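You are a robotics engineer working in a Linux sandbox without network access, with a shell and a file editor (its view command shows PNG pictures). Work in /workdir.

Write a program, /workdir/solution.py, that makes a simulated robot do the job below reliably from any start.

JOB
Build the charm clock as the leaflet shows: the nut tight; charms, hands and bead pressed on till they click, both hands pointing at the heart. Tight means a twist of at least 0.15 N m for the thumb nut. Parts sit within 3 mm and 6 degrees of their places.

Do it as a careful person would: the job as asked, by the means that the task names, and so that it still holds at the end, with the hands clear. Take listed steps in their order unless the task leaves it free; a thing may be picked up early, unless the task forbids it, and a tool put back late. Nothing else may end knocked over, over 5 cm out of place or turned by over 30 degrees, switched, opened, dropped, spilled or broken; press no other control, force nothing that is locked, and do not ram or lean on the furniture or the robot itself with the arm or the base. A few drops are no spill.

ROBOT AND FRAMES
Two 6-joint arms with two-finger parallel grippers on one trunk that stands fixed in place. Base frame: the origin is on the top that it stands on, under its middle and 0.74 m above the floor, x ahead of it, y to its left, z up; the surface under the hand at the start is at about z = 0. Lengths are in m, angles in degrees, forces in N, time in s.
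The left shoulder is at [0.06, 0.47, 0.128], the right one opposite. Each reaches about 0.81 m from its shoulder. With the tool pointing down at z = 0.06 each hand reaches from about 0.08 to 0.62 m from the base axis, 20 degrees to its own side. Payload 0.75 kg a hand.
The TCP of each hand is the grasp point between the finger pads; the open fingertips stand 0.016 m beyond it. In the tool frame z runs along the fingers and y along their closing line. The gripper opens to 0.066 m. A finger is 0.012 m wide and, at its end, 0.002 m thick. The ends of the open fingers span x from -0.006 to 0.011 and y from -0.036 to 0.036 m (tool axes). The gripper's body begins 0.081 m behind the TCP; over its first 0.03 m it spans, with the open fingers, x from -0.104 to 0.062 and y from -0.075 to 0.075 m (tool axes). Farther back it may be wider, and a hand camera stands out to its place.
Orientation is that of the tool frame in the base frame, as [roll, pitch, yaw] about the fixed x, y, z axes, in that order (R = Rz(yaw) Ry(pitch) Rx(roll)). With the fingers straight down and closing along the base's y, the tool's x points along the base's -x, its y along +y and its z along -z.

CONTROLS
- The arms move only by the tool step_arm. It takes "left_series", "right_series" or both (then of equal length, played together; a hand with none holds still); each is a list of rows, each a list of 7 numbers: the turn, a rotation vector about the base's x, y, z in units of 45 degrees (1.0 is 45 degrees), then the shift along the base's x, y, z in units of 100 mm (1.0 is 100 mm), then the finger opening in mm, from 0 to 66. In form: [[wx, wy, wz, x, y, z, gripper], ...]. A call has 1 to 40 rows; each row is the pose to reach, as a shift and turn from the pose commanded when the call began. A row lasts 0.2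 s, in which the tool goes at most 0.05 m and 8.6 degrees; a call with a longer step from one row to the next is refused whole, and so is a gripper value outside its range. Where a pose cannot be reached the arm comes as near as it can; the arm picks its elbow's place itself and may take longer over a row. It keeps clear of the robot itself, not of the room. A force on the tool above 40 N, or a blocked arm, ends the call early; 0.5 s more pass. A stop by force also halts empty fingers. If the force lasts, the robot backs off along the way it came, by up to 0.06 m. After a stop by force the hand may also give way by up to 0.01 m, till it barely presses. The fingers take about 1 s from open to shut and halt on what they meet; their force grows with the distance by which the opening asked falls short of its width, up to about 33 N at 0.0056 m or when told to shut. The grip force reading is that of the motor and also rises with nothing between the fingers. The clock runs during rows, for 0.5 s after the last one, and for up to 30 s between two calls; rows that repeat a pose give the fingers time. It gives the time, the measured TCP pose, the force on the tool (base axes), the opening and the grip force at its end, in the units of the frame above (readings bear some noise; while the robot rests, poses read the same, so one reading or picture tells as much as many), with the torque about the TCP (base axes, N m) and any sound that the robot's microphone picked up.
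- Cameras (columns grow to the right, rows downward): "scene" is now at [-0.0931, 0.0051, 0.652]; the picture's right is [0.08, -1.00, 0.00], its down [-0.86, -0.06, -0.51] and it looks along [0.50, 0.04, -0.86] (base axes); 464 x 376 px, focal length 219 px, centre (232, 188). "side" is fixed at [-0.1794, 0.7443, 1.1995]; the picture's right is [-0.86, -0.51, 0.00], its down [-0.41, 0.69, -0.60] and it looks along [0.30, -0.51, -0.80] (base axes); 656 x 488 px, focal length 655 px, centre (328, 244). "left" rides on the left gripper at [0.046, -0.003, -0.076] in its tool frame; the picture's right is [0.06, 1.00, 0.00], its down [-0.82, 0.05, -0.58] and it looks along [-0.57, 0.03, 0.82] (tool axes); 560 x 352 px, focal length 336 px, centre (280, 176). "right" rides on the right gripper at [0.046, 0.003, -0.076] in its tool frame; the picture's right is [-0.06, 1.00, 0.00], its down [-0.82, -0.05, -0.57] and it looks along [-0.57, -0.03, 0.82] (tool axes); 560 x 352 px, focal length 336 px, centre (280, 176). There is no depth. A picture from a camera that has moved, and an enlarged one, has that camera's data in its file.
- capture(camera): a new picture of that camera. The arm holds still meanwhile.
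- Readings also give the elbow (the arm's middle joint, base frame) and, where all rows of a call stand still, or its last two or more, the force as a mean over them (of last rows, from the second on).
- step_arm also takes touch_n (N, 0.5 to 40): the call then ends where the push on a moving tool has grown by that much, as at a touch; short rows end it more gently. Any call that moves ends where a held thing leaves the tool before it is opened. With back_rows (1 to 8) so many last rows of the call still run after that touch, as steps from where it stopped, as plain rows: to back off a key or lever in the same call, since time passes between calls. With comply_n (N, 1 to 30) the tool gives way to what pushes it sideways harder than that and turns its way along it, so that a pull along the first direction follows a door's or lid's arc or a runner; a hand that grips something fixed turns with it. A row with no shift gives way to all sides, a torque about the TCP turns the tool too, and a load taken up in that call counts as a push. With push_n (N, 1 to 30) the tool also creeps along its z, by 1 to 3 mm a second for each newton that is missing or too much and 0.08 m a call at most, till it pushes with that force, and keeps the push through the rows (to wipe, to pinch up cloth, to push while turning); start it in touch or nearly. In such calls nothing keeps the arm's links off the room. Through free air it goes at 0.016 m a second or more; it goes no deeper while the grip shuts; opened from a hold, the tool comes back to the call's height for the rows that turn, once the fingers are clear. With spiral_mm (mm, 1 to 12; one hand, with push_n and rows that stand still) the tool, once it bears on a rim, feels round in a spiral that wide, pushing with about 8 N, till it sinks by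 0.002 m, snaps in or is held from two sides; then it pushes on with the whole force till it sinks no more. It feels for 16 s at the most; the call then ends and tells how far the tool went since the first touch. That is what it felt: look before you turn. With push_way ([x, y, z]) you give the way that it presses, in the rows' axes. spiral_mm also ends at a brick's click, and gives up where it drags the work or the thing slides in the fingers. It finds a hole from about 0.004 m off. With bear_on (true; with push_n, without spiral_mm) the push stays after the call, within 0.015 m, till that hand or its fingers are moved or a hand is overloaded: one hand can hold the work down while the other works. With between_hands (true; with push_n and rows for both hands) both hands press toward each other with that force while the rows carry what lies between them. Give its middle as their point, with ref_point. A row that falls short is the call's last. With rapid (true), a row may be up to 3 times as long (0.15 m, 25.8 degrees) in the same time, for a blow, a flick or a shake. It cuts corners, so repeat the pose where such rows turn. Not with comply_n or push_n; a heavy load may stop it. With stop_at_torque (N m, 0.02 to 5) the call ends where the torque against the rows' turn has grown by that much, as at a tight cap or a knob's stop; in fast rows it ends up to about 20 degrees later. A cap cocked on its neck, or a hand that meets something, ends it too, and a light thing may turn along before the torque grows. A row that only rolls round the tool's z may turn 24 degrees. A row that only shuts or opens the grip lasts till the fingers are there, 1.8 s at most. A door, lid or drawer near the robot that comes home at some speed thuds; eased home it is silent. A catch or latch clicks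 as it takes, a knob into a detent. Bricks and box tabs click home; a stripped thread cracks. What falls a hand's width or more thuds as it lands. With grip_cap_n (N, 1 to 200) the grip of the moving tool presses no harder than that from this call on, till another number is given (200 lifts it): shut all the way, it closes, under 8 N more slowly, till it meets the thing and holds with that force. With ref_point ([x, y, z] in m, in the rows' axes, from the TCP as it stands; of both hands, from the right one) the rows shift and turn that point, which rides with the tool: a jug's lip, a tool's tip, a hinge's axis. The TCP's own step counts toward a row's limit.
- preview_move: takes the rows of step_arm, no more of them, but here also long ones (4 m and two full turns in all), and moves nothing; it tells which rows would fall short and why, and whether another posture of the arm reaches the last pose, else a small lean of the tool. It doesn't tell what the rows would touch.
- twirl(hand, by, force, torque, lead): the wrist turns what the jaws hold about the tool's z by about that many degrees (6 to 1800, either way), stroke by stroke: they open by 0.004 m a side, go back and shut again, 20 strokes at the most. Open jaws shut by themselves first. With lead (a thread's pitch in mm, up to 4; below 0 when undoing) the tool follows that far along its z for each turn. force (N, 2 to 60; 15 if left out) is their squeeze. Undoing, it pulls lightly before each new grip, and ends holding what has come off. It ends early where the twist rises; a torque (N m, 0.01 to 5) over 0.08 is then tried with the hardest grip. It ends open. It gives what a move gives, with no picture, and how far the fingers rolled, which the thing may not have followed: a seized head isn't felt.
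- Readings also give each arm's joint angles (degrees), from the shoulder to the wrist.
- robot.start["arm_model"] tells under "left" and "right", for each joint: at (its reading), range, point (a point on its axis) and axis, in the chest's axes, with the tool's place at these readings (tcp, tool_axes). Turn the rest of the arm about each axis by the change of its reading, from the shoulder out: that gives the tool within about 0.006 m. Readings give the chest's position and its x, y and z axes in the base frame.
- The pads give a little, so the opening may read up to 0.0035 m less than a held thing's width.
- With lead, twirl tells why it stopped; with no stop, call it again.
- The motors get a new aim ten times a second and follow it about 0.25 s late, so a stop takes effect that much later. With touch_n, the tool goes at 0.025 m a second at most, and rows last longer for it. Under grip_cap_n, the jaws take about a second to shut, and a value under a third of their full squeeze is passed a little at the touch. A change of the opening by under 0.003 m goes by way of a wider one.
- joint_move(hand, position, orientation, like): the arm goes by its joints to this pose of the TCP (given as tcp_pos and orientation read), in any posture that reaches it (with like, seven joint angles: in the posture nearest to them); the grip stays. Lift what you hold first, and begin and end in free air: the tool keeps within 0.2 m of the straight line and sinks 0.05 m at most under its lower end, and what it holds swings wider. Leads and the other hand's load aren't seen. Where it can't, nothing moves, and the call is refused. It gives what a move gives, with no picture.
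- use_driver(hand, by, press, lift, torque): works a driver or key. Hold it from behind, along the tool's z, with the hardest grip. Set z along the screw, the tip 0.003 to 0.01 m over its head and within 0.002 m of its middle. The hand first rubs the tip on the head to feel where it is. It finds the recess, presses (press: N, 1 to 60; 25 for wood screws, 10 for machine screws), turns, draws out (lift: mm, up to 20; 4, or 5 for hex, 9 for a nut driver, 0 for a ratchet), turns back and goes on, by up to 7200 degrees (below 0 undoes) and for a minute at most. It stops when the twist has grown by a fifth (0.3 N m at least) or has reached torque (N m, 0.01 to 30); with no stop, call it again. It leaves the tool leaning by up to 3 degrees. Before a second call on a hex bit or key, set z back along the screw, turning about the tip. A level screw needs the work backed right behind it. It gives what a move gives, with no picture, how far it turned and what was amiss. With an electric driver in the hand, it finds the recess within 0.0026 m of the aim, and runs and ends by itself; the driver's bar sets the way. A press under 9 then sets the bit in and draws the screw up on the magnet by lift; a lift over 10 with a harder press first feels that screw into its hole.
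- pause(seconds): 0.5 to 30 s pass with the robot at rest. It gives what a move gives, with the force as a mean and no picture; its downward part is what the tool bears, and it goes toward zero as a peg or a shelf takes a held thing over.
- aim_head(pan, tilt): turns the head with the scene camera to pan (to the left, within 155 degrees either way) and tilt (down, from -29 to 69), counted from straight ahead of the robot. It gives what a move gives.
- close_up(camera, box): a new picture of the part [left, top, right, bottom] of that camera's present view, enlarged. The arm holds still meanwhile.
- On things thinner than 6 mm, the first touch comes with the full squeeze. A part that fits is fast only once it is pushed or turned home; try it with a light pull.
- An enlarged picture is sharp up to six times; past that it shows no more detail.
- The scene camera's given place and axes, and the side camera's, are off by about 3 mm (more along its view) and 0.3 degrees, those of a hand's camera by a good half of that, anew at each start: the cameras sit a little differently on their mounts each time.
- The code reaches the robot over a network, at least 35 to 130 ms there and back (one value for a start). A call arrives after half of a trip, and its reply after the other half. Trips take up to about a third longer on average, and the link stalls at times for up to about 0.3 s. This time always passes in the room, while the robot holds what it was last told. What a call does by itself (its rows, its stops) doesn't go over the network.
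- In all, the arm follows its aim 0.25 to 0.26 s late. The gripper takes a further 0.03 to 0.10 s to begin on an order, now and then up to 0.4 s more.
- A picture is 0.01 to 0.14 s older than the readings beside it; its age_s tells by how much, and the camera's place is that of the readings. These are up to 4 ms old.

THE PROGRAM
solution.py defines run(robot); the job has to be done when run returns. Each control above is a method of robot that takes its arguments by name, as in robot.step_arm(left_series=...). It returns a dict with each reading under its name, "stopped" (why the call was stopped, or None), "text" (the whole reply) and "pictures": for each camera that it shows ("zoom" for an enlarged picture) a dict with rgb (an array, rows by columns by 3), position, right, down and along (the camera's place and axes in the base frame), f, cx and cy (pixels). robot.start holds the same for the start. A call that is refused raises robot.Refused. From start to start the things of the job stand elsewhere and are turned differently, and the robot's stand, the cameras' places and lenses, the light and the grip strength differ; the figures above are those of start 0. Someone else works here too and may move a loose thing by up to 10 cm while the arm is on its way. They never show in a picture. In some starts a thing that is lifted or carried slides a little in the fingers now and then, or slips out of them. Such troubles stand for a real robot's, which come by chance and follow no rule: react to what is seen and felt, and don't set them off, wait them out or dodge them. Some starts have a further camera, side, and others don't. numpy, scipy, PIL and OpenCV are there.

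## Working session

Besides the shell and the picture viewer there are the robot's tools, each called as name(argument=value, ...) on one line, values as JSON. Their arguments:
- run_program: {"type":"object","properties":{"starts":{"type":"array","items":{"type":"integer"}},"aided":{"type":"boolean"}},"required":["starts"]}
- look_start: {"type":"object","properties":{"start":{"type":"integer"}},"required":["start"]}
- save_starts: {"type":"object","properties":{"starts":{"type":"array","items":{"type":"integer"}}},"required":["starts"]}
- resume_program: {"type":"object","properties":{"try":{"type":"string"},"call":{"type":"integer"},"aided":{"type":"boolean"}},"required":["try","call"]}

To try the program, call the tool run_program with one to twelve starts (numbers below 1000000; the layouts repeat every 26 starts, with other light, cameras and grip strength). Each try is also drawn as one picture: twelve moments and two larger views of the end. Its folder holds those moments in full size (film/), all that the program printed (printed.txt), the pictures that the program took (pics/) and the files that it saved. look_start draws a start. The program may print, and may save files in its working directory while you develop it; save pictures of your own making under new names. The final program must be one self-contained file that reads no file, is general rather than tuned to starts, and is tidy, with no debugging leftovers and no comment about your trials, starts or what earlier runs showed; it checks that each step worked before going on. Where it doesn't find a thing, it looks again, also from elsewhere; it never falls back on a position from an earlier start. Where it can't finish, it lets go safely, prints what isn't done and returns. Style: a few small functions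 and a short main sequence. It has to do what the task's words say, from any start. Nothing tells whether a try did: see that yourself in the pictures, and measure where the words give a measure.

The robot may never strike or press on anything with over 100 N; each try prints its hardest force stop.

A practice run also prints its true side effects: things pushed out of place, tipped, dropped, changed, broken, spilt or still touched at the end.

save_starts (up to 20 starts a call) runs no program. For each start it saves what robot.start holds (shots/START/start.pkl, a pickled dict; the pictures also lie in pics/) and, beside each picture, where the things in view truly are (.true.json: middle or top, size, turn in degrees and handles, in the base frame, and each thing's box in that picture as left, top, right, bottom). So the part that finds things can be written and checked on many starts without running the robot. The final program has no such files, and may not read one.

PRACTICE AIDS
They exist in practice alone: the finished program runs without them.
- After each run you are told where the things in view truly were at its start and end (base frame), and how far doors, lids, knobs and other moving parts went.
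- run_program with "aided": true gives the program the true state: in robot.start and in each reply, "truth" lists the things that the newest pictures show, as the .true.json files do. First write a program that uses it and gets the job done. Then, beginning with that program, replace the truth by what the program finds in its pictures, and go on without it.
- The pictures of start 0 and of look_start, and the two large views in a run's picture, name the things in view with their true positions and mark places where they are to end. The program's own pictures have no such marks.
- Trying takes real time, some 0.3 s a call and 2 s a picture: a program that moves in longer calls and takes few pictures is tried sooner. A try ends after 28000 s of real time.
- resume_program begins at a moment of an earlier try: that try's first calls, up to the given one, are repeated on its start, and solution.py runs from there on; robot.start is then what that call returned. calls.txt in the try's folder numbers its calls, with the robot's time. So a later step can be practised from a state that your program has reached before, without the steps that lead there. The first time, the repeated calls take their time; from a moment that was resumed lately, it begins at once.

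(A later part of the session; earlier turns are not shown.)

run_program(starts=[312,314,315,316,317,318,320,321,322,324,332,334], aided=true)

```text
start 312: the program ran to its end; ended at 717 s after 684 calls; force stops 0; side effects: none; picture: runs/048_start312/film.png
truly, at the start (base frame, m): clock case middle [0.332, 0.007, 0.037], turned -88.0 degrees; clock dial middle [0.425, 0.399, 0.008], turned 109.0 degrees; thumb nut middle [0.11, 0.134, 0.005], turned 129.0 degrees; flower charm middle [0.274, -0.132, 0.006], turned -30.0 degrees; star charm middle [0.235, -0.249, 0.006], turned 113.0 degrees; flower charm middle [0.163, -0.308, 0.006], turned -154.0 degrees; heart charm middle [0.282, -0.312, 0.006], turned -57.0 degrees; flower charm middle [0.284, -0.189, 0.006], turned -45.0 degrees; flower charm middle [0.288, -0.255, 0.006], turned -20.0 degrees; star charm middle [0.364, -0.326, 0.006], turned 6.0 degrees; flower charm middle [0.29, -0.405, 0.006], turned 88.0 degrees; flower charm middle [0.344, -0.188, 0.006], turned -57.0 degrees; star charm middle [0.449, -0.269, 0.006], turned -176.0 degrees; flower charm middle [0.461, -0.342, 0.006], turned -176.0 degrees; flower charm middle [0.525, -0.309, 0.006], turned 111.0 degrees; hour hand middle [0.168, 0.091, 0.005], turned 10.0 degrees
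truly, at the end (base frame, m): clock case middle [0.329, 0.004, 0.037], turned -79.0 degrees; clock dial middle [0.329, 0.004, 0.032], turned -79.0 degrees; thumb nut middle [0.329, 0.004, 0.044], turned 119.0 degrees; flower charm middle [0.26, 0.028, 0.036], turned -7.0 degrees; star charm middle [0.255, -0.009, 0.036], turned 137.0 degrees; flower charm middle [0.377, -0.053, 0.036], turned -150.0 degrees; heart charm middle [0.402, 0.018, 0.036], turned -79.0 degrees; flower charm middle [0.281, 0.059, 0.036], turned -7.0 degrees; flower charm middle [0.4, -0.021, 0.036], turned -7.0 degrees; star charm middle [0.316, 0.078, 0.036], turned 66.0 degrees; flower charm middle [0.273, -0.044, 0.036], turned 138.0 degrees; flower charm middle [0.354, 0.074, 0.036], turned -6.0 degrees; star charm middle [0.342, -0.07, 0.036], turned -151.0 degrees; flower charm middle [0.304, -0.067, 0.036], turned -151.0 degrees; flower charm middle [0.384, 0.053, 0.036], turned 138.0 degrees; hour hand middle [0.347, 0.007, 0.055], turned -80.0 degrees
heart at 12: the heart is not where it was
hour hand: the hour hand has turned between the fingers
The clock is built.

start 314: the program ran to its end; ended at 783 s after 816 calls; force stops 0; side effects: none; picture: runs/048_start314/film.png
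truly, at the start (base frame, m): clock case middle [0.343, -0.039, 0.037], turned -89.0 degrees; clock dial middle [0.265, 0.302, 0.016], turned 103.0 degrees; thumb nut middle [0.244, -0.267, 0.005], turned 166.0 degrees; flower charm middle [0.059, -0.177, 0.006], turned 87.0 degrees; star charm middle [0.108, -0.229, 0.006], turned 79.0 degrees; flower charm middle [0.062, -0.339, 0.006], turned 81.0 degrees; heart charm middle [0.337, -0.509, 0.006], turned -179.0 degrees; flower charm middle [0.291, -0.218, 0.006], turned -70.0 degrees; flower charm middle [0.308, -0.314, 0.006], turned -21.0 degrees; star charm middle [0.232, -0.33, 0.006], turned -67.0 degrees; flower charm middle [0.195, -0.414, 0.006], turned -62.0 degrees; flower charm middle [0.38, -0.219, 0.006], turned 20.0 degrees; star charm middle [0.222, -0.184, 0.006], turned 118.0 degrees; flower charm middle [0.383, -0.381, 0.006], turned -141.0 degrees; flower charm middle [0.38, -0.463, 0.006], turned -85.0 degrees; hour hand middle [0.172, 0.075, 0.005], turned 16.0 degrees
truly, at the end (base frame, m): clock case middle [0.334, -0.046, 0.037], turned -83.0 degrees; clock dial middle [0.334, -0.046, 0.032], turned -84.0 degrees; thumb nut middle [0.334, -0.046, 0.044], turned 149.0 degrees; flower charm middle [0.304, -0.113, 0.036], turned 60.0 degrees; star charm middle [0.342, -0.118, 0.036], turned 60.0 degrees; flower charm middle [0.394, -0.002, 0.036], turned -12.0 degrees; heart charm middle [0.407, -0.038, 0.036], turned -84.0 degrees; flower charm middle [0.378, -0.106, 0.036], turned -84.0 degrees; flower charm middle [0.402, -0.076, 0.036], turned -12.0 degrees; star charm middle [0.327, 0.028, 0.036], turned -11.0 degrees; flower charm middle [0.289, 0.015, 0.036], turned 133.0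 degrees; flower charm middle [0.364, 0.023, 0.036], turned 61.0 degrees; star charm middle [0.259, -0.053, 0.036], turned 133.0 degrees; flower charm middle [0.266, -0.017, 0.036], turned -83.0 degrees; flower charm middle [0.275, -0.089, 0.036], turned -11.0 degrees; hour hand middle [0.353, -0.044, 0.055], turned -83.0 degrees
pink flower at 11: the pink flower slipped out
The clock is built.

start 315: the program ran to its end; ended at 630 s after 604 calls; force stops 0; side effects: none; picture: runs/048_start315/film.png
truly, at the start (base frame, m): clock case middle [0.205, -0.023, 0.037], turned -88.0 degrees; clock dial middle [0.343, 0.289, 0.02], turned 6.0 degrees; thumb nut middle [0.111, 0.172, 0.005], turned -151.0 degrees; flower charm middle [0.178, -0.199, 0.006], turned -17.0 degrees; star charm middle [0.18, -0.258, 0.006], turned -157.0 degrees; flower charm middle [0.099, -0.242, 0.006], turned 112.0 degrees; heart charm middle [0.172, -0.396, 0.006], turned 118.0 degrees; flower charm middle [0.255, -0.183, 0.006], turned 55.0 degrees; flower charm middle [0.261, -0.25, 0.006], turned -23.0 degrees; star charm middle [0.235, -0.31, 0.006], turned 84.0 degrees; flower charm middle [0.254, -0.367, 0.006], turned -180.0 degrees; flower charm middle [0.398, -0.172, 0.006], turned 125.0 degrees; star charm middle [0.316, -0.249, 0.006], turned 166.0 degrees; flower charm middle [0.396, -0.307, 0.006], turned -155.0 degrees; flower charm middle [0.299, -0.331, 0.006], turned -85.0 degrees; hour hand middle [0.17, 0.193, 0.005], turned -8.0 degrees
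truly, at the end (base frame, m): clock case middle [0.203, -0.022, 0.037], turned -84.0 degrees; clock dial middle [0.203, -0.022, 0.032], turned -84.0 degrees; thumb nut middle [0.203, -0.022, 0.044], turned -151.0 degrees; flower charm middle [0.174, -0.089, 0.036], turned -12.0 degrees; star charm middle [0.209, -0.096, 0.036], turned -156.0 degrees; flower charm middle [0.16, 0.039, 0.036], turned 132.0 degrees; heart charm middle [0.277, -0.015, 0.036], turned -80.0 degrees; flower charm middle [0.247, -0.081, 0.036], turned 60.0 degrees; flower charm middle [0.272, -0.053, 0.036], turned -12.0 degrees; star charm middle [0.195, 0.053, 0.036], turned 131.0 degrees; flower charm middle [0.142, -0.065, 0.036], turned -156.0 degrees; flower charm middle [0.135, 0.01, 0.036], turned 132.0 degrees; star charm middle [0.128, -0.029, 0.036], turned -157.0 degrees; flower charm middle [0.234, 0.045, 0.036], turned -85.0 degrees; flower charm middle [0.264, 0.02, 0.036], turned -85.0 degrees; hour hand middle [0.222, -0.021, 0.055], turned -86.0 degrees
The clock is built.

start 316: the program ran to its end; ended at 822 s after 779 calls; force stops 0; side effects: none; picture: runs/048_start316/film.png
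truly, at the start (base frame, m): clock case middle [0.336, 0.017, 0.037], turned -86.0 degrees; clock dial middle [0.49, 0.285, 0.024], turned 132.0 degrees; thumb nut middle [0.254, 0.157, 0.005], turned 71.0 degrees; flower charm middle [0.12, -0.207, 0.006], turned -135.0 degrees; star charm middle [0.252, -0.252, 0.006], turned 109.0 degrees; flower charm middle [0.179, -0.219, 0.006], turned 24.0 degrees; heart charm middle [0.282, -0.337, 0.006], turned 82.0 degrees; flower charm middle [0.425, -0.236, 0.006], turned -71.0 degrees; flower charm middle [0.215, -0.132, 0.006], turned -53.0 degrees; star charm middle [0.42, -0.363, 0.006], turned -65.0 degrees; flower charm middle [0.314, -0.415, 0.006], turned 156.0 degrees; flower charm middle [0.494, -0.159, 0.006], turned 8.0 degrees; star charm middle [0.303, -0.159, 0.006], turned 2.0 degrees; flower charm middle [0.363, -0.255, 0.006], turned 46.0 degrees; flower charm middle [0.482, -0.379, 0.006], turned 34.0 degrees; hour hand middle [0.273, 0.223, 0.005], turned 32.0 degrees
truly, at the end (base frame, m): clock case middle [0.326, 0.026, 0.037], turned -81.0 degrees; clock dial middle [0.325, 0.027, 0.032], turned -81.0 degrees; thumb nut middle [0.326, 0.026, 0.044], turned 60.0 degrees; flower charm middle [0.298, -0.043, 0.036], turned -152.0 degrees; star charm middle [0.251, 0.016, 0.036], turned 136.0 degrees; flower charm middle [0.383, 0.075, 0.036], turned 64.0 degrees; heart charm middle [0.398, 0.039, 0.036], turned -80.0 degrees; flower charm middle [0.279, 0.084, 0.036], turned -8.0 degrees; flower charm middle [0.256, 0.052, 0.036], turned -79.0 degrees; star charm middle [0.339, -0.046, 0.036], turned -7.0 degrees; flower charm middle [0.371, -0.031, 0.036], turned -152.0 degrees; flower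 charm middle [0.351, 0.097, 0.036], turned 64.0 degrees; star charm middle [0.314, 0.1, 0.036], turned -9.0 degrees; flower charm middle [0.395, 0.002, 0.036], turned 65.0 degrees; flower charm middle [0.268, -0.019, 0.036], turned 64.0 degrees; hour hand middle [0.344, 0.029, 0.055], turned -81.0 degrees
star at 6: the star is not where it was
blue flower at 4: the blue flower at 4 popped off again
blue flower at 7: the blue flower at 7 popped off again
pink flower at 11: the pink flower is not where it was
The clock is built.

start 317: the program ran to its end; ended at 707 s after 727 calls; force stops 0; side effects: none; picture: runs/048_start317/film.png
truly, at the start (base frame, m): clock case middle [0.339, -0.013, 0.037], turned -91.0 degrees; clock dial middle [0.291, 0.347, 0.017], turned 84.0 degrees; thumb nut middle [0.177, 0.126, 0.005], turned -35.0 degrees; flower charm middle [0.27, -0.159, 0.006], turned -154.0 degrees; star charm middle [0.113, -0.16, 0.006], turned 12.0 degrees; flower charm middle [0.209, -0.247, 0.006], turned -119.0 degrees; heart charm middle [0.174, -0.427, 0.006], turned -174.0 degrees; flower charm middle [0.362, -0.191, 0.006], turned -136.0 degrees; flower charm middle [0.279, -0.262, 0.006], turned -65.0 degrees; star charm middle [0.331, -0.35, 0.006], turned -29.0 degrees; flower charm middle [0.277, -0.382, 0.006], turned 45.0 degrees; flower charm middle [0.436, -0.2, 0.006], turned 99.0 degrees; star charm middle [0.432, -0.258, 0.006], turned 168.0 degrees; flower charm middle [0.389, -0.337, 0.006], turned 51.0 degrees; flower charm middle [0.326, -0.46, 0.006], turned 131.0 degrees; hour hand middle [0.225, 0.252, 0.005], turned -30.0 degrees
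truly, at the end (base frame, m): clock case middle [0.334, -0.019, 0.037], turned -80.0 degrees; clock dial middle [0.333, -0.018, 0.032], turned -81.0 degrees; thumb nut middle [0.334, -0.019, 0.044], turned -27.0 degrees; flower charm middle [0.402, -0.045, 0.036], turned -153.0 degrees; star charm middle [0.347, -0.091, 0.036], turned -9.0 degrees; flower charm middle [0.286, 0.038, 0.036], turned -80.0 degrees; heart charm middle [0.406, -0.006, 0.036], turned -80.0 degrees; flower charm middle [0.39, 0.028, 0.036], turned -152.0 degrees; flower charm middle [0.265, 0.008, 0.036], turned -8.0 degrees; star charm middle [0.323, 0.055, 0.036], turned -8.0 degrees; flower charm middle [0.381, -0.075, 0.036], turned 64.0 degrees; flower charm middle [0.307, -0.087, 0.036], turned 135.0 degrees; star charm middle [0.259, -0.031, 0.036], turned -153.0 degrees; flower charm middle [0.36, 0.052, 0.036], turned 65.0 degrees; flower charm middle [0.275, -0.066, 0.036], turned -153.0 degrees; hour hand middle [0.352, -0.016, 0.055], turned -81.0 degrees
blue flower at 10: the blue flower at 10 popped off again
The clock is built.

start 318: the program ran to its end; ended at 672 s after 775 calls; force stops 0; side effects: none; picture: runs/048_start318/film.png
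truly, at the start (base frame, m): clock case middle [0.343, -0.015, 0.037], turned -95.0 degrees; clock dial middle [0.435, 0.365, 0.02], turned 63.0 degrees; thumb nut middle [0.489, 0.101, 0.005], turned 152.0 degrees; flower charm middle [0.213, -0.274, 0.006], turned -39.0 degrees; star charm middle [0.124, -0.175, 0.006], turned -39.0 degrees; flower charm middle [0.152, -0.278, 0.006], turned 111.0 degrees; heart charm middle [0.188, -0.484, 0.006], turned -64.0 degrees; flower charm middle [0.267, -0.217, 0.006], turned 168.0 degrees; flower charm middle [0.36, -0.218, 0.006], turned 36.0 degrees; star charm middle [0.288, -0.283, 0.006], turned 23.0 degrees; flower charm middle [0.221, -0.412, 0.006], turned -148.0 degrees; flower charm middle [0.455, -0.229, 0.006], turned 112.0 degrees; star charm middle [0.35, -0.304, 0.006], turned -180.0 degrees; flower charm middle [0.339, -0.389, 0.006], turned -95.0 degrees; flower charm middle [0.404, -0.368, 0.006], turned -61.0 degrees; hour hand middle [0.194, 0.191, 0.005], turned 31.0 degrees
truly, at the end (base frame, m): clock case middle [0.343, -0.02, 0.037], turned -87.0 degrees; clock dial middle [0.343, -0.019, 0.032], turned -87.0 degrees; thumb nut middle [0.343, -0.02, 0.044], turned 119.0 degrees; flower charm middle [0.213, -0.274, 0.006], turned -39.0 degrees; star charm middle [0.124, -0.175, 0.006], turned -39.0 degrees; flower charm middle [0.152, -0.278, 0.006], turned 111.0 degrees; heart charm middle [0.133, -0.427, 0.006], turned -56.0 degrees; flower charm middle [0.267, -0.217, 0.006], turned 168.0 degrees; flower charm middle [0.36, -0.218, 0.006], turned 36.0 degrees; star charm middle [0.288, -0.283, 0.006], turned 23.0 degrees; flower charm middle [0.221, -0.412, 0.006], turned -148.0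 degrees; flower charm middle [0.455, -0.229, 0.006], turned 112.0 degrees; star charm middle [0.35, -0.304, 0.006], turned -180.0 degrees; flower charm middle [0.339, -0.389, 0.006], turned -95.0 degrees; flower charm middle [0.404, -0.368, 0.006], turned -61.0 degrees; hour hand middle [0.194, 0.191, 0.005], turned 31.0 degrees
heart at 12: the heart is not where it was
heart at 12: no loose heart was found
heart at 12: no loose heart was found
heart at 12: no loose heart was found
heart at 12: no loose heart was found
heart at 12: no loose heart was found
heart at 12: no loose heart was found
heart at 12: no loose heart was found
heart at 12: no loose heart was found
heart at 12: no loose heart was found
Not done: heart at 12, star at 3, star at 6, star at 9, blue flower at 1, blue flower at 4, blue flower at 7, blue flower at 10, pink flower at 2, pink flower at 5, pink flower at 8, pink flower at 11, hour hand, minute hand, bead

start 320: the program ran to its end; ended at 980 s after 896 calls; force stops 0; side effects: none; picture: runs/048_start320/film.png
truly, at the start (base frame, m): clock case middle [0.437, 0.002, 0.037], turned 5.0 degrees; clock dial middle [0.218, 0.298, 0.013], turned 74.0 degrees; thumb nut middle [0.199, 0.062, 0.005], turned -160.0 degrees; flower charm middle [0.245, -0.024, 0.006], turned 64.0 degrees; star charm middle [0.202, -0.201, 0.006], turned -127.0 degrees; flower charm middle [0.286, -0.367, 0.006], turned -139.0 degrees; heart charm middle [0.19, -0.425, 0.006], turned -133.0 degrees; flower charm middle [0.279, -0.155, 0.006], turned 90.0 degrees; flower charm middle [0.368, -0.147, 0.006], turned -13.0 degrees; star charm middle [0.292, -0.272, 0.006], turned 24.0 degrees; flower charm middle [0.387, -0.387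, 0.006], turned -96.0 degrees; flower charm middle [0.31, -0.206, 0.006], turned -109.0 degrees; star charm middle [0.504, -0.171, 0.006], turned 151.0 degrees; flower charm middle [0.416, -0.281, 0.006], turned -164.0 degrees; flower charm middle [0.351, -0.264, 0.006], turned 0.0 degrees; minute hand middle [0.317, 0.229, 0.004], turned -10.0 degrees
truly, at the end (base frame, m): clock case middle [0.391, 0.048, 0.037], turned 17.0 degrees; clock dial middle [0.391, 0.049, 0.032], turned 17.0 degrees; thumb nut middle [0.391, 0.048, 0.044], turned -150.0 degrees; flower charm middle [0.408, 0.121, 0.036], turned 17.0 degrees; star charm middle [0.412, -0.023, 0.036], turned -128.0 degrees; flower charm middle [0.336, 0.098, 0.036], turned -125.0 degrees; heart charm middle [0.369, 0.12, 0.036], turned 60.0 degrees; flower charm middle [0.44, 0.103, 0.036], turned 161.0 degrees; flower charm middle [0.464, 0.033, 0.036], turned 17.0 degrees; star charm middle [0.321, 0.027, 0.036], turned 17.0 degrees; flower charm middle [0.341, -0.006, 0.036], turned -56.0 degrees; flower charm middle [0.318, 0.065, 0.036], turned -127.0 degrees; star charm middle [0.46, 0.07, 0.036], turned -126.0 degrees; flower charm middle [0.374, -0.024, 0.036], turned -127.0 degrees; flower charm middle [0.446, -0.001, 0.036], turned 17.0 degrees; hour hand middle [0.385, 0.066, 0.055], turned 18.0 degrees
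dial: the dial slipped out
heart at 12: the heart slipped out
blue flower at 1: the blue flower at 1 did not click
The clock is built.

start 321: the program ran to its end; ended at 664 s after 610 calls; force stops 0; side effects: none; picture: runs/048_start321/film.png
truly, at the start (base frame, m): clock case middle [0.342, -0.05, 0.037], turned -93.0 degrees; clock dial middle [0.378, 0.291, 0.014], turned 19.0 degrees; thumb nut middle [0.512, 0.085, 0.005], turned -152.0 degrees; flower charm middle [0.164, -0.123, 0.006], turned 92.0 degrees; star charm middle [0.223, -0.195, 0.006], turned -120.0 degrees; flower charm middle [0.146, -0.236, 0.006], turned -169.0 degrees; heart charm middle [0.199, -0.442, 0.006], turned -4.0 degrees; flower charm middle [0.406, -0.224, 0.006], turned -56.0 degrees; flower charm middle [0.334, -0.22, 0.006], turned -29.0 degrees; star charm middle [0.321, -0.323, 0.006], turned 121.0 degrees; flower charm middle [0.394, -0.369, 0.006], turned 85.0 degrees; flower charm middle [0.484, -0.196, 0.006], turned 146.0 degrees; star charm middle [0.508, -0.285, 0.006], turned 131.0 degrees; flower charm middle [0.417, -0.292, 0.006], turned -61.0 degrees; flower charm middle [0.477, -0.384, 0.006], turned 145.0 degrees; hour hand middle [0.222, 0.161, 0.005], turned -23.0 degrees
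truly, at the end (base frame, m): clock case middle [0.334, -0.058, 0.037], turned -88.0 degrees; clock dial middle [0.334, -0.057, 0.032], turned -89.0 degrees; thumb nut middle [0.334, -0.058, 0.044], turned -166.0 degrees; flower charm middle [0.27, -0.02, 0.036], turned 54.0 degrees; star charm middle [0.26, -0.06, 0.036], turned -90.0 degrees; flower charm middle [0.397, -0.02, 0.036], turned -161.0 degrees; heart charm middle [0.408, -0.057, 0.036], turned -89.0 degrees; flower charm middle [0.298, 0.006, 0.036], turned -17.0 degrees; flower charm middle [0.4, -0.094, 0.036], turned -17.0 degrees; star charm middle [0.334, -0.13, 0.036], turned 126.0 degrees; flower charm middle [0.371, -0.12, 0.036], turned 127.0 degrees; flower charm middle [0.37, 0.007, 0.036], turned -162.0 degrees; star charm middle [0.332, 0.016, 0.036], turned -161.0 degrees; flower charm middle [0.299, -0.122, 0.036], turned -18.0 degrees; flower charm middle [0.27, -0.095, 0.036], turned -161.0 degrees; hour hand middle [0.353, -0.058, 0.055], turned -89.0 degrees
The clock is built.

start 322: the program ran to its end; ended at 679 s after 627 calls; force stops 0; side effects: none; picture: runs/048_start322/film.png
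truly, at the start (base frame, m): clock case middle [0.236, -0.007, 0.037], turned -16.0 degrees; clock dial middle [0.499, 0.275, 0.021], turned 55.0 degrees; thumb nut middle [0.407, 0.289, 0.005], turned -147.0 degrees; flower charm middle [0.303, -0.219, 0.006], turned 92.0 degrees; star charm middle [0.222, -0.263, 0.006], turned -75.0 degrees; flower charm middle [0.147, -0.327, 0.006], turned -118.0 degrees; heart charm middle [0.24, -0.346, 0.006], turned 77.0 degrees; flower charm middle [0.423, -0.108, 0.006], turned -76.0 degrees; flower charm middle [0.362, -0.196, 0.006], turned 142.0 degrees; star charm middle [0.381, -0.306, 0.006], turned 15.0 degrees; flower charm middle [0.345, -0.378, 0.006], turned 112.0 degrees; flower charm middle [0.52, -0.083, 0.006], turned 13.0 degrees; star charm middle [0.492, -0.213, 0.006], turned -109.0 degrees; flower charm middle [0.418, -0.244, 0.006], turned 102.0 degrees; flower charm middle [0.323, -0.285, 0.006], turned 80.0 degrees; hour hand middle [0.179, 0.176, 0.005], turned -23.0 degrees
truly, at the end (base frame, m): clock case middle [0.231, -0.006, 0.037], turned -17.0 degrees; clock dial middle [0.231, -0.005, 0.032], turned -17.0 degrees; thumb nut middle [0.231, -0.006, 0.044], turned 157.0 degrees; flower charm middle [0.281, -0.058, 0.036], turned 127.0 degrees; star charm middle [0.162, 0.016, 0.036], turned -17.0 degrees; flower charm middle [0.248, -0.078, 0.036], turned -89.0 degrees; heart charm middle [0.253, 0.066, 0.036], turned -17.0 degrees; flower charm middle [0.215, 0.067, 0.036], turned -17.0 degrees; flower charm middle [0.176, -0.056, 0.036], turned -161.0 degrees; star charm middle [0.21, -0.075, 0.036], turned 55.0 degrees; flower charm middle [0.158, -0.022, 0.036], turned -160.0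 degrees; flower charm middle [0.181, 0.05, 0.036], turned 55.0 degrees; star charm middle [0.302, -0.028, 0.036], turned -90.0 degrees; flower charm middle [0.285, 0.046, 0.036], turned 127.0 degrees; flower charm middle [0.303, 0.013, 0.036], turned 128.0 degrees; hour hand middle [0.237, 0.012, 0.055], turned -17.0 degrees
dial: the dial is not where it was
The clock is built.

start 324: the program ran to its end; ended at 704 s after 653 calls; force stops 0; side effects: none; picture: runs/048_start324/film.png
truly, at the start (base frame, m): clock case middle [0.326, 0.03, 0.037], turned -85.0 degrees; clock dial middle [0.184, 0.283, 0.021], turned -3.0 degrees; thumb nut middle [0.409, 0.191, 0.005], turned -55.0 degrees; flower charm middle [0.112, 0.007, 0.006], turned 110.0 degrees; star charm middle [0.151, -0.209, 0.006], turned -102.0 degrees; flower charm middle [0.034, -0.227, 0.006], turned -73.0 degrees; heart charm middle [0.268, -0.346, 0.006], turned -29.0 degrees; flower charm middle [0.306, -0.128, 0.006], turned 87.0 degrees; flower charm middle [0.383, -0.216, 0.006], turned -39.0 degrees; star charm middle [0.254, -0.29, 0.006], turned -73.0 degrees; flower charm middle [0.175, -0.361, 0.006], turned 76.0 degrees; flower charm middle [0.3, -0.199, 0.006], turned 100.0 degrees; star charm middle [0.429, -0.133, 0.006], turned -141.0 degrees; flower charm middle [0.384, -0.287, 0.006], turned 53.0 degrees; flower charm middle [0.288, -0.455, 0.006], turned -86.0 degrees; minute hand middle [0.13, 0.342, 0.005], turned -29.0 degrees
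truly, at the end (base frame, m): clock case middle [0.318, 0.036, 0.037], turned -80.0 degrees; clock dial middle [0.318, 0.037, 0.032], turned -81.0 degrees; thumb nut middle [0.318, 0.036, 0.044], turned -85.0 degrees; flower charm middle [0.387, 0.011, 0.036], turned 135.0 degrees; star charm middle [0.246, 0.023, 0.036], turned -81.0 degrees; flower charm middle [0.271, 0.093, 0.036], turned -80.0 degrees; heart charm middle [0.391, 0.049, 0.036], turned -80.0 degrees; flower charm middle [0.375, 0.084, 0.036], turned 135.0 degrees; flower charm middle [0.293, -0.033, 0.036], turned -9.0 degrees; star charm middle [0.331, -0.038, 0.036], turned -81.0 degrees; flower charm middle [0.366, -0.02, 0.036], turned 63.0 degrees; flower charm middle [0.248, 0.063, 0.036], turned 135.0 degrees; star charm middle [0.305, 0.109, 0.036], turned -152.0 degrees; flower charm middle [0.344, 0.107, 0.036], turned 136.0 degrees; flower charm middle [0.262, -0.01, 0.036], turned -9.0 degrees; hour hand middle [0.337, 0.039, 0.055], turned -81.0 degrees
blue flower at 10: the blue flower is not where it was
The clock is built.

start 332: the program ran to its end; ended at 663 s after 620 calls; force stops 0; side effects: none; picture: runs/048_start332/film.png
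truly, at the start (base frame, m): clock case middle [0.395, -0.015, 0.037], turned -91.0 degrees; clock dial middle [0.314, 0.274, 0.022], turned 122.0 degrees; thumb nut middle [0.47, 0.358, 0.005], turned 85.0 degrees; flower charm middle [0.245, -0.223, 0.006], turned 105.0 degrees; star charm middle [0.19, -0.19, 0.006], turned -53.0 degrees; flower charm middle [0.146, -0.302, 0.006], turned 58.0 degrees; heart charm middle [0.289, -0.311, 0.006], turned 91.0 degrees; flower charm middle [0.361, -0.176, 0.006], turned -12.0 degrees; flower charm middle [0.242, -0.128, 0.006], turned 55.0 degrees; star charm middle [0.334, -0.333, 0.006], turned 10.0 degrees; flower charm middle [0.22, -0.305, 0.006], turned 176.0 degrees; flower charm middle [0.45, -0.158, 0.006], turned -143.0 degrees; star charm middle [0.4, -0.268, 0.006], turned 167.0 degrees; flower charm middle [0.514, -0.201, 0.006], turned -138.0 degrees; flower charm middle [0.523, -0.279, 0.006], turned -4.0 degrees; hour hand middle [0.257, 0.086, 0.005], turned 29.0 degrees
truly, at the end (base frame, m): clock case middle [0.385, -0.03, 0.037], turned -92.0 degrees; clock dial middle [0.384, -0.031, 0.032], turned -91.0 degrees; thumb nut middle [0.385, -0.03, 0.044], turned 8.0 degrees; flower charm middle [0.346, -0.094, 0.036], turned 125.0 degrees; star charm middle [0.386, 0.041, 0.036], turned -90.0 degrees; flower charm middle [0.421, -0.095, 0.036], turned 52.0 degrees; heart charm middle [0.458, -0.032, 0.036], turned -91.0 degrees; flower charm middle [0.349, 0.033, 0.036], turned -19.0 degrees; flower charm middle [0.449, -0.068, 0.036], turned 52.0 degrees; star charm middle [0.311, -0.029, 0.036], turned 53.0 degrees; flower charm middle [0.319, -0.068, 0.036], turned -162.0 degrees;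 flower charm middle [0.32, 0.006, 0.036], turned -163.0 degrees; star charm middle [0.382, -0.106, 0.036], turned -163.0 degrees; flower charm middle [0.422, 0.031, 0.036], turned -90.0 degrees; flower charm middle [0.45, 0.006, 0.036], turned 54.0 degrees; hour hand middle [0.404, -0.031, 0.055], turned -91.0 degrees
The clock is built.

start 334: the program ran to its end; ended at 657 s after 645 calls; force stops 0; side effects: none; picture: runs/048_start334/film.png
truly, at the start (base frame, m): clock case middle [0.321, -0.059, 0.037], turned -86.0 degrees; clock dial middle [0.29, 0.363, 0.01], turned -134.0 degrees; thumb nut middle [0.361, 0.208, 0.005], turned -42.0 degrees; flower charm middle [0.137, -0.149, 0.006], turned 39.0 degrees; star charm middle [0.163, -0.204, 0.006], turned 100.0 degrees; flower charm middle [0.201, -0.351, 0.006], turned 144.0 degrees; heart charm middle [0.27, -0.437, 0.006], turned 122.0 degrees; flower charm middle [0.337, -0.249, 0.006], turned -92.0 degrees; flower charm middle [0.373, -0.313, 0.006], turned -49.0 degrees; star charm middle [0.226, -0.276, 0.006], turned 30.0 degrees; flower charm middle [0.144, -0.362, 0.006], turned 32.0 degrees; flower charm middle [0.386, -0.214, 0.006], turned -113.0 degrees; star charm middle [0.441, -0.282, 0.006], turned 96.0 degrees; flower charm middle [0.452, -0.419, 0.006], turned -160.0 degrees; flower charm middle [0.42, -0.472, 0.006], turned 20.0 degrees; hour hand middle [0.151, 0.058, 0.005], turned 21.0 degrees
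truly, at the end (base frame, m): clock case middle [0.313, -0.072, 0.037], turned -82.0 degrees; clock dial middle [0.313, -0.072, 0.032], turned -82.0 degrees; thumb nut middle [0.313, -0.072, 0.044], turned -73.0 degrees; flower charm middle [0.245, -0.044, 0.036], turned 62.0 degrees; star charm middle [0.304, 0.002, 0.036], turned 61.0 degrees; flower charm middle [0.267, -0.014, 0.036], turned -154.0 degrees; heart charm middle [0.386, -0.062, 0.036], turned -83.0 degrees; flower charm middle [0.359, -0.132, 0.036], turned -82.0 degrees; flower charm middle [0.383, -0.1, 0.036], turned -10.0 degrees; star charm middle [0.241, -0.081, 0.036], turned 62.0 degrees; flower charm middle [0.372, -0.028, 0.036], turned -83.0 degrees; flower charm middle [0.285, -0.142, 0.036], turned -82.0 degrees; star charm middle [0.322, -0.145, 0.036], turned 133.0 degrees; flower charm middle [0.341, -0.005, 0.036], turned -82.0 degrees; flower charm middle [0.255, -0.117, 0.036], turned 60.0 degrees; hour hand middle [0.332, -0.07, 0.055], turned -83.0 degrees
pink flower at 5: the pink flower at 5 popped off again
The clock is built.
```

```bash
cd /workdir && awk '/STEP heart/,/STEP star at 3/' runs/048_start320/out.txt | grep -v "   [lr] cmd" | cut -c1-220 | head -90
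```

```text
[215|234s] STEP heart at 12 real 355s
[224|234s] survey {'heart': [[195, -427]], 'star': [[296, -275], [208, -202], [511, -174]], 'blue flower': [[251, -26], [317, -208], [426, -285], [376, -150]], 'pink flower': [[294, -371], [287, -159], [358, -268], [395,
[225|234s]   preview right [ 188.0 -426.8   15.5] -86 rt: row 5 (row 5: the arm would meet the robot's body; short by 0.048 m and 0.0 degre
[226|234s]   preview right [ 178.5 -424.4   12.3] -223 rt: row 5, 6 (row 5: the arm would meet the robot's body; short by 0.02 m and 0.0 deg
[227|234s]   preview right [ 188.0 -432.9   13.6] 0 rt: row 4 (row 4: the arm would meet the robot's body; short by 0.019 m and 0.0 degre
[228|234s]   preview right [ 188.3 -432.6   13.6] -86 rt: row 5 (row 5: the arm would meet the robot's body; short by 0.054 m and 0.0 degre
[229|234s]   preview right [ 187.2 -432.0   13.6] -43 rt: row 4 (row 4: the arm would meet the robot's body; short by 0.05 m and 0.0 degree
[230|234s]   preview right [ 187.1 -428.0   13.6] 47 rt: row 4 (row 4: the arm would meet the robot's body; short by 0.036 m and 0.0 degre
[231|234s]   preview right [ 188.0 -427.0   13.6] -266 rt: row 5 (row 5: the arm would meet the robot's body; short by 0.054 m and 0.0 degre
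[232|234s]   preview right [ 183.0 -428.2   13.6] -223 rt: row 5 (row 5: the arm would meet the robot's body; short by 0.056 m and 0.0 degre
[233|234s]   preview right [ 188.1 -429.1   14.8] -266 rt: row 5 (row 5: the arm would meet the robot's body; short by 0.056 m and 0.0 degre
[234|234s]   preview right [ 185.6 -429.5   14.8] 47 rt: row 4 (row 4: the arm would meet the robot's body; short by 0.046 m and 0.0 degre
[235|234s]   preview right [ 185.8 -432.9   14.8] 0 rt: row 4 (row 4: the arm would meet the robot's body; short by 0.033 m and 0.0 degre
[236|234s]   preview right [ 188.2 -430.6   14.8] -86 rt: row 5 (row 5: the arm would meet the robot's body; short by 0.052 m and 0.0 degre
[237|234s]   preview right [ 185.6 -430.6   14.8] -43 rt: row 3, 4 (row 3: the arm would meet the robot's body; short by 0.004 m and 0.0 de
[238|234s]   preview right [ 183.0 -432.2   13.6] -133 rt: row 5 (row 5: the arm would meet the robot's body; short by 0.043 m and 0.0 degre
[239|234s]   preview right [ 184.6 -429.6   14.8] -223 rt: row 5 (row 5: the arm would meet the robot's body; short by 0.048 m and 0.0 degre
[240|234s]   preview right [ 188.4 -435.0   13.7] -86 rt: row 5 (row 5: the arm would meet the robot's body; short by 0.055 m and 0.0 degre
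[241|234s]   preview right [ 188.9 -426.2   13.7] 47 rt: row 4 (row 4: the arm would meet the robot's body; short by 0.024 m and 0.0 degre
[242|234s]   preview right [ 187.8 -424.7   13.7] -266 rt: row 5 (row 5: the arm would meet the robot's body; short by 0.052 m and 0.0 degre
[243|234s]   preview right [ 181.1 -426.6   13.7] -223 rt: row 4, 5 (row 4: the arm would meet the robot's body; short by 0.009 m and 0.0 de
[244|234s]   preview right [ 181.2 -433.9   13.7] -133 rt: row 5 (row 5: the arm would meet the robot's body; short by 0.053 m and 0.0 degre
[245|234s]   preview right [ 189.1 -433.6   13.7] -43 rt: row 4 (row 4: the arm would meet the robot's body; short by 0.041 m and 0.0 degre
[247|234s] PICK heart right cost 7.2 at [ 194.6 -427.1    0.0] y-43.0 t0.0 heading 0 tilt 12 spin 0
[249|251s]  clock [397.8  41.1   3.5] y106.2 t0.0 d [-15.6   7.3   3.5] lean [-0.6  1.3  0.0] share 1.00
[251|256s]  sight heart [ 190.2 -424.7    1.2] y-36.6 t0.4 d [-4.4  2.4  1.2] share 0.94
[254|258s]  sight heart [ 190.1 -423.4    0.6] y-37.2 t1.0 d [-0.1  1.3 -0.6] share 1.00
[257|260s]  sight heart [ 190.0 -422.7   -0.1] y-37.4 t0.8 d [-0.1  0.7 -0.7] share 1.00
[258|262s] SET_DOWN heart [200.0  25.0   0.0] y90.0 t0.0
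[259|268s]  lower from [  0.4   1.5 -16.5] [ 0.7 -0.4 -0.3]
[264|271s]  lowered to [ 0.1 -0.3 -2.3] [ 0.7 -0.3 -0.5] F12
[266|273s]  release roll 55.5
[270|280s] PICK heart left cost 0.5 at [199.9  25.1   0.0] y90.5 t0.0 heading 0 tilt 0 spin 0
[272|284s]  sight heart [208.3  23.2   0.5] y87.8 t0.4 d [ 8.4 -1.9  0.5] share 0.99
[275|286s]  sight heart [207.4  22.1   1.1] y88.0 t0.8 d [-0.8 -1.2  0.6] share 0.99
[279|288s]  sight heart [207.4  22.2   0.8] y87.5 t1.1 d [-0.0  0.2 -0.2] share 0.99
[281|292s] EVENT None stopped in row 10 (left hand): the held thing left the tool; the commanded pose is now the measured one
[281|292s] !! press_fit the heart slipped out
[281|292s] TAKE_STOCK clicks 0 done 2
[282|293s]  release roll 67.1
[286|297s] find_clock [413.4  33.8   0.0] y99.4 t0.0 leaflet [ 585.0 -100.0    0.0] y0.0 t0.0
[287|297s] STEP heart at 12 real 437s
[296|297s] survey {'heart': [[203, 32]], 'star': [[296, -275], [208, -202], [511, -174]], 'blue flower': [[251, -26], [317, -208], [426, -285], [376, -150]], 'pink flower': [[294, -371], [287, -159], [358, -268], [395, -
[302|316s]  lies 0.86 [201.6  38.4   1.1] y96.6 t1.3
[302|316s] INSPECT heart [201.6  38.4   0.3] y96.6 t1.3 [('heart charm', 2.0, 0)]
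[304|316s] PICK heart left cost 0.5 at [201.6  38.4   0.3] y96.6 t0.0 heading -40 tilt 0 spin 0
[306|323s]  sight heart [200.3  34.6   1.2] y97.2 t0.3 d [-1.3 -3.8  0.8] share 0.98
[308|325s]  sight heart [199.6  34.3   1.4] y97.0 t0.9 d [-0.7 -0.4  0.2] share 0.98
[312|327s]  sight heart [199.7  34.2   1.3] y97.7 t1.6 d [ 0.1 -0.0 -0.1] share 0.98
[316|333s]  held heart [ 2.7 -2.9 17.7] d [-0.3  0.1  0.1] [ 0.1 -0.2  0.4] share 1.00 
[316|333s]  clock [416.1  36.6   0.9] y104.5 t0.0 d [2.7 2.9 0.9] lean [ 0.3 -0.2  0.0] share 0.96
[319|335s]  held heart [ 2.5 -3.1 18.0] d [-0.1 -0.1  0.3] [ 0.3 -0.0  0.6] share 0.99 
[319|335s]  follow [416.3  37.2   1.0] y104.5 t0.0 d [0.1 0.6 0.2] share 0.95
[319|335s]  lower from [  0.3   0.9 -12.4] [0.7 0.0 1.0]
[323|339s]  lowered to [-0.2  0.1  0.3] [0.8 0.1 0.9] F4
[326|341s]  release roll 13.3
[327|342s] DONE heart at 12
[327|342s] STEP star at 3 real 505s
[519|576s] STEP heart at 12 real 814s
[521|576s] PICK heart left cost 1.0 at [381.0 114.3  30.0] y148.4 t0.0 heading -32 tilt 0 spin 0
[523|579s]  sight heart [378.4 116.3  31.4] y154.5 t0.4 d [-2.6  2.0  1.4] share 0.53
[526|581s]  sight heart [377.4 116.2  31.2] y154.2 t0.9 d [-1.0 -0.1 -0.2] share 0.99
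[529|582s]  sight heart [377.3 116.6  31.0] y154.2 t1.0 d [-0.1  0.4 -0.2] share 1.00
[533|587s]  release roll 22.4
[534|588s] DONE heart at 12
[534|588s] STEP blue flower at 1 real 831s
[541|599s]  lies 0.98 [ 301.7 -202.5    2.2] y59.5 t0.5
[541|599s] INSPECT blue flower [ 301.7 -202.5    0.1] y59.5 t0.5 [('flower charm', -109.0, 0)]
[547|609s]  lies 0.97 [ 411.1 -277.8    1.3] y4.4 t0.2
[547|609s] INSPECT blue flower [ 411.1 -277.8    0.0] y4.4 t0.2 [('flower charm', -164.0, 0)]
[553|620s]  lies 0.98 [ 358.2 -144.9    2.4] y12.0 t0.5
[553|620s] INSPECT blue flower [ 358.2 -144.9    0.1] y12.0 t0.5 [('flower charm', -13.0, 0)]
[559|632s]  lies 0.96 [213.9  -1.6   4.5] y42.3 t0.5
[559|632s] INSPECT blue flower [213.9  -1.6   0.1] y42.3 t0.5 [('flower charm', 18.0, 0)]
[562|639s] PICK blue flower left cost 0.6 at [213.9  -1.6   0.1] y42.3 t0.0 heading -30 tilt 0 spin 288
[564|643s]  sight blue flower [226.2  -0.9   0.8] y41.0 t0.4 d [12.3  0.8  0.7] share 0.99
[567|645s]  sight blue flower [226.0  -2.1   0.9] y40.6 t0.4 d [-0.2 -1.2  0.1] share 0.98
[571|647s]  sight blue flower [225.2  -1.8   1.4] y41.1 t0.6 d [-0.7  0.3  0.4] share 0.98
[575|654s]  held blue flower [ 3.1  0.9 17.8] d [0.4 0.0 0.2] [-0.3 -0.2  0.3] share 0.97 
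[575|654s]  clock [398.8  49.6   1.3] y111.5 t0.0 d [-3.2  6.2  1.3] lean [ 0.4 -0.4  0.0] share 0.97
[577|655s]  held blue flower [ 3.0  0.9 18.0] d [-0.1 -0.1  0.2] [ 0.3 -0.0  0.2] share 0.91 
[577|655s]  follow [399.4  50.7   0.9] y111.6 t0.0 d [ 0.6  1.1 -0.4] share 0.87
[577|655s]  lower from [  0.3   0.9 -11.7] [-0.1 -0.6  0.5]
[583|660s]  lowered to [-0.2  0.3  0.2] [0.5 0.0 0.5] F9
[585|662s]  release roll 11.3
[586|663s] DONE blue flower at 1
[586|663s] STEP blue flower at 4 real 922s
[589|667s] PICK blue flower right cost 6.9 at [ 358.2 -144.9    0.1] y12.0 t0.0 heading 48 tilt -28 spin 288
[591|670s]  sight blue flower [ 367.0 -144.7    3.2] y11.7 t1.1 d [8.8 0.2 3.0] share 0.99
[594|672s]  sight blue flower [ 366.9 -145.9    3.0] y11.7 t1.5 d [-0.2 -1.2 -0.1] share 0.99
```

```bash
cd /workdir && awk '/STEP heart/,0' runs/048_start318/out.txt | grep -v "   [lr] cmd" | cut -c1-260 | head -40; ls runs/048_start318/pics | sed -n 1,400p | tr '\n' ' ' | cut -c1-2500
```

```text
[199|225s] STEP heart at 12 real 338s
[230|239s] survey {'heart': [[188, -483]], 'star': [[121, -173], [286, -283], [350, -303]], 'blue flower': [[361, -219], [341, -390], [213, -274], [458, -230]], 'pink flower': [[267, -217], [153, -279], [406, -369], [222, -414]], 'hour hand': [[203, 177]], 'mi
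[231|239s]   preview right [ 181.1 -482.0   14.8] 69 rt: row 4, 5 (row 4: the arm would meet the robot's body; short by 0.005 m and 0.0 de
[232|239s]   preview right [ 177.6 -481.1   14.8] -244 rt: row 5 (row 5: the arm would meet the robot's body; short by 0.056 m and 0.0 degre
[233|239s]   preview right [ 180.4 -486.3   13.7] -64 rt: row 4 (row 4: the arm would meet the robot's body; short by 0.053 m and 0.0 degre
[234|239s]   preview right [ 178.6 -481.4   14.8] 26 rt: row 4 (row 4: the arm would meet the robot's body; short by 0.05 m and 0.0 degree
[235|239s]   preview right [ 180.3 -484.0   15.4] 69 rt: row 4, 5 (row 4: the arm would meet the robot's body; short by 0.007 m and 0.0 de
[236|239s]   preview right [ 176.6 -482.3   15.4] 26 rt: row 4 (row 4: the arm would meet the robot's body; short by 0.056 m and 0.0 degre
[237|239s]   preview right [ 173.0 -483.9   13.7] -154 rt: row 6 (row 6: the arm would meet the robot's body; short by 0.055 m and 0.0 degre
[238|239s]   preview right [ 178.6 -482.9   15.4] -244 rt: row 5 (row 5: the arm would meet the robot's body; short by 0.051 m and 0.0 degre
[239|239s]   preview right [ 179.7 -485.5   15.5] 69 rt: row 4, 5 (row 4: the arm would meet the robot's body; short by 0.01 m and 0.0 deg
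[240|239s]   preview right [ 175.0 -483.0   15.5] 26 rt: row 3, 4 (row 3: the arm would meet the robot's body; short by 0.005 m and 0.0 de
[241|239s]   preview right [ 181.3 -488.0   13.2] -64 rt: row 5 (row 5: the arm would meet the robot's body; short by 0.048 m and 0.0 degre
[242|239s]   preview right [ 179.3 -484.2   13.6] -64 rt: row 3, 4 (row 3: the arm would meet the robot's body; short by 0.003 m and 0.0 de
[243|239s]   preview right [ 179.4 -484.4   15.5] -244 rt: row 5 (row 5: the arm would meet the robot's body; short by 0.047 m and 0.0 degre
[244|239s]   preview right [ 171.3 -484.7   13.2] -154 rt: row 5, 6 (row 5: the arm would meet the robot's body; short by 0.005 m and 0.0 de
[245|239s]   preview right [ 180.6 -480.5   13.6] 26 rt: row 4 (row 4: the arm would meet the robot's body; short by 0.043 m and 0.0 degre
[246|239s]   preview right [ 176.6 -479.2   13.6] -244 rt: row 4, 5 (row 4: the arm would meet the robot's body; short by 0.003 m and 0.0 de
[247|239s]   preview right [ 181.9 -480.1   13.6] 69 rt: row 4 (row 4: the arm would meet the robot's body; short by 0.056 m and 0.0 degre
[248|239s]   preview right [ 181.7 -479.8   13.6] -17 rt: row 4 (row 4: the arm would meet the robot's body; short by 0.034 m and 0.0 degre
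[249|239s]   preview right [ 175.3 -482.9   13.6] -154 rt: row 5 (row 5: the arm would meet the robot's body; short by 0.047 m and 0.0 degre
[250|239s]   preview right [ 179.6 -479.2   14.8] -17 rt: row 4 (row 4: the arm would meet the robot's body; short by 0.044 m and 0.0 degre
[251|239s]   preview right [ 184.1 -480.5   13.7] -17 rt: row 4 (row 4: the arm would meet the robot's body; short by 0.022 m and 0.0 degre
[252|239s]   preview right [ 173.5 -477.5   13.7] -197 rt: row 5, 6 (row 5: the arm would meet the robot's body; short by 0.003 m and 0.0 de
[253|239s]   preview right [ 182.0 -489.4   12.3] -64 rt: row 5 (row 5: the arm would meet the robot's body; short by 0.042 m and 0.0 degre
[254|239s]   preview right [ 169.7 -485.3   12.3] -154 rt: row 5, 6 (row 5: the arm would meet the robot's body; short by 0.012 m and 0.0 de
[255|239s]   preview right [ 186.0 -481.1   13.2] -17 rt: row 4 (row 4: the arm would meet the robot's body; short by 0.007 m and 0.0 degre
[256|239s]   preview right [ 180.6 -480.5   13.6] 26 rt: row 4 (row 4: the arm would meet the robot's body; short by 0.043 m and 0.0 degre
[257|239s]   preview right [ 176.6 -479.2   13.6] -244 rt: row 4, 5 (row 4: the arm would meet the robot's body; short by 0.003 m and 0.0 de
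[258|239s]   preview right [ 179.3 -484.2   13.6] -64 rt: row 3, 4 (row 3: the arm would meet the robot's body; short by 0.003 m and 0.0 de
[259|239s]   preview right [ 181.7 -479.8   13.6] -17 rt: row 4 (row 4: the arm would meet the robot's body; short by 0.034 m and 0.0 degre
[260|239s]   preview right [ 181.9 -480.1   13.6] 69 rt: row 4 (row 4: the arm would meet the robot's body; short by 0.056 m and 0.0 degre
[261|239s]   preview right [ 179.8 -485.3   13.6] -111 rt: row 5 (row 5: the arm would meet the robot's body; short by 0.057 m and 0.0 degre
[262|239s]   preview right [ 178.3 -482.3   14.8] -64 rt: row 3, 4 (row 3: the arm would meet the robot's body; short by 0.006 m and 0.0 de
[263|239s]   preview right [ 179.6 -479.2   14.8] -17 rt: row 4 (row 4: the arm would meet the robot's body; short by 0.044 m and 0.0 degre
[264|239s]   preview right [ 178.6 -481.4   14.8] 26 rt: row 4 (row 4: the arm would meet the robot's body; short by 0.05 m and 0.0 degree
[265|239s]   preview right [ 180.5 -483.4   14.8] -111 rt: row 5 (row 5: the arm would meet the robot's body; short by 0.053 m and 0.0 degre
[266|239s]   preview right [ 181.1 -482.0   14.8] 69 rt: row 4, 5 (row 4: the arm would meet the robot's body; short by 0.005 m and 0.0 de
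[267|239s]   preview right [ 177.6 -481.1   14.8] -244 rt: row 5 (row 5: the arm would meet the robot's body; short by 0.056 m and 0.0 degre
[268|239s]   preview right [ 175.3 -482.9   13.6] -154 rt: row 5 (row 5: the arm would meet the robot's body; short by 0.047 m and 0.0 degre
000_left.json 000_left.png 000_right.json 000_right.png 000_scene.json 000_scene.png 000_side.json 000_side.png 003_right.json 003_right.png 004_left.json 004_left.png 007_scene.json 007_scene.png 008_scene.json 008_scene.png 009_zoom.json 009_zoom.png 010_zoom.json 010_zoom.png 011_scene.json 011_scene.png 012_zoom.json 012_zoom.png 017_left.json 017_left.png 020_left.json 020_left.png 024_left.json 024_left.png 029_left.json 029_left.png 033_zoom.json 033_zoom.png 036_zoom.json 036_zoom.png 037_zoom.json 037_zoom.png 038_zoom.json 038_zoom.png 043_zoom.json 043_zoom.png 047_zoom.json 047_zoom.png 061_scene.json 061_scene.png 062_zoom.json 062_zoom.png 063_zoom.json 063_zoom.png 064_scene.json 064_scene.png 065_zoom.json 065_zoom.png 066_zoom.json 066_zoom.png 067_zoom.json 067_zoom.png 068_zoom.json 068_zoom.png 069_zoom.json 069_zoom.png 070_zoom.json 070_zoom.png 071_zoom.json 071_zoom.png 073_zoom.json 073_zoom.png 074_zoom.json 074_zoom.png 075_zoom.json 075_zoom.png 076_zoom.json 076_zoom.png 080_left.json 080_left.png 083_left.json 083_left.png 086_left.json 086_left.png 089_left.json 089_left.png 093_left.json 093_left.png 097_left.json 097_left.png 118_right.json 118_right.png 122_right.json 122_right.png 125_right.json 125_right.png 134_right.json 134_right.png 138_right.json 138_right.png 150_right.json 150_right.png 152_right.json 152_right.png 154_right.json 154_right.png 166_right.json 166_right.png 168_right.json 168_right.png 179_right.json 179_right.png 181_right.json 181_right.png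 193_right.json 193_right.png 195_right.json 195_right.png 206_right.json 206_right.png 208_right.json 208_right.png 225_scene.json 225_scene.png 226_zoom.json 226_zoom.png 227_zoom.json 227_zoom.png 228_scene.json 228_scene.png 229_zoom.json 229_zoom.png 230_zoom.json 230_zoom.png 231_zoom.json 231_zoom.png 232_zoom.json 232_zoom.png 233_zoom.json 233_zoom.png 234_zoom.json 234_zoom.png 235_zoom.json 235_zoom.png 236_zoom.json 236_zoom.png 237_zoom.json 237_zoom.png 238_zoom.json 238_zoom.png 239_zoom.json 239_zoom.png 240_zoom.json 240_zoom.png 242_scene.json 242_scene.png 243_zoom.json 243_zoom.png 244_zoom.json 244_zoom.png 245_zoom.json 245_zoom.png 246_zoom.json 246_zoom.png 247_zoom.json 247_zoom.png 248_zoom.json 248_zoom.png 249_zoom.json 249_zoom.png 251_scene.json 251_scene.png 252_zoom.json 252_zoom.png 253_zoom.json 253_zoom.png 254_zoom.json 254_zoom.png 255_zoom.json 255_zoom.png 256_zoom.json 256_zoom.png 257_zoom.json 257_zoom.png 258_zoom.json 
```

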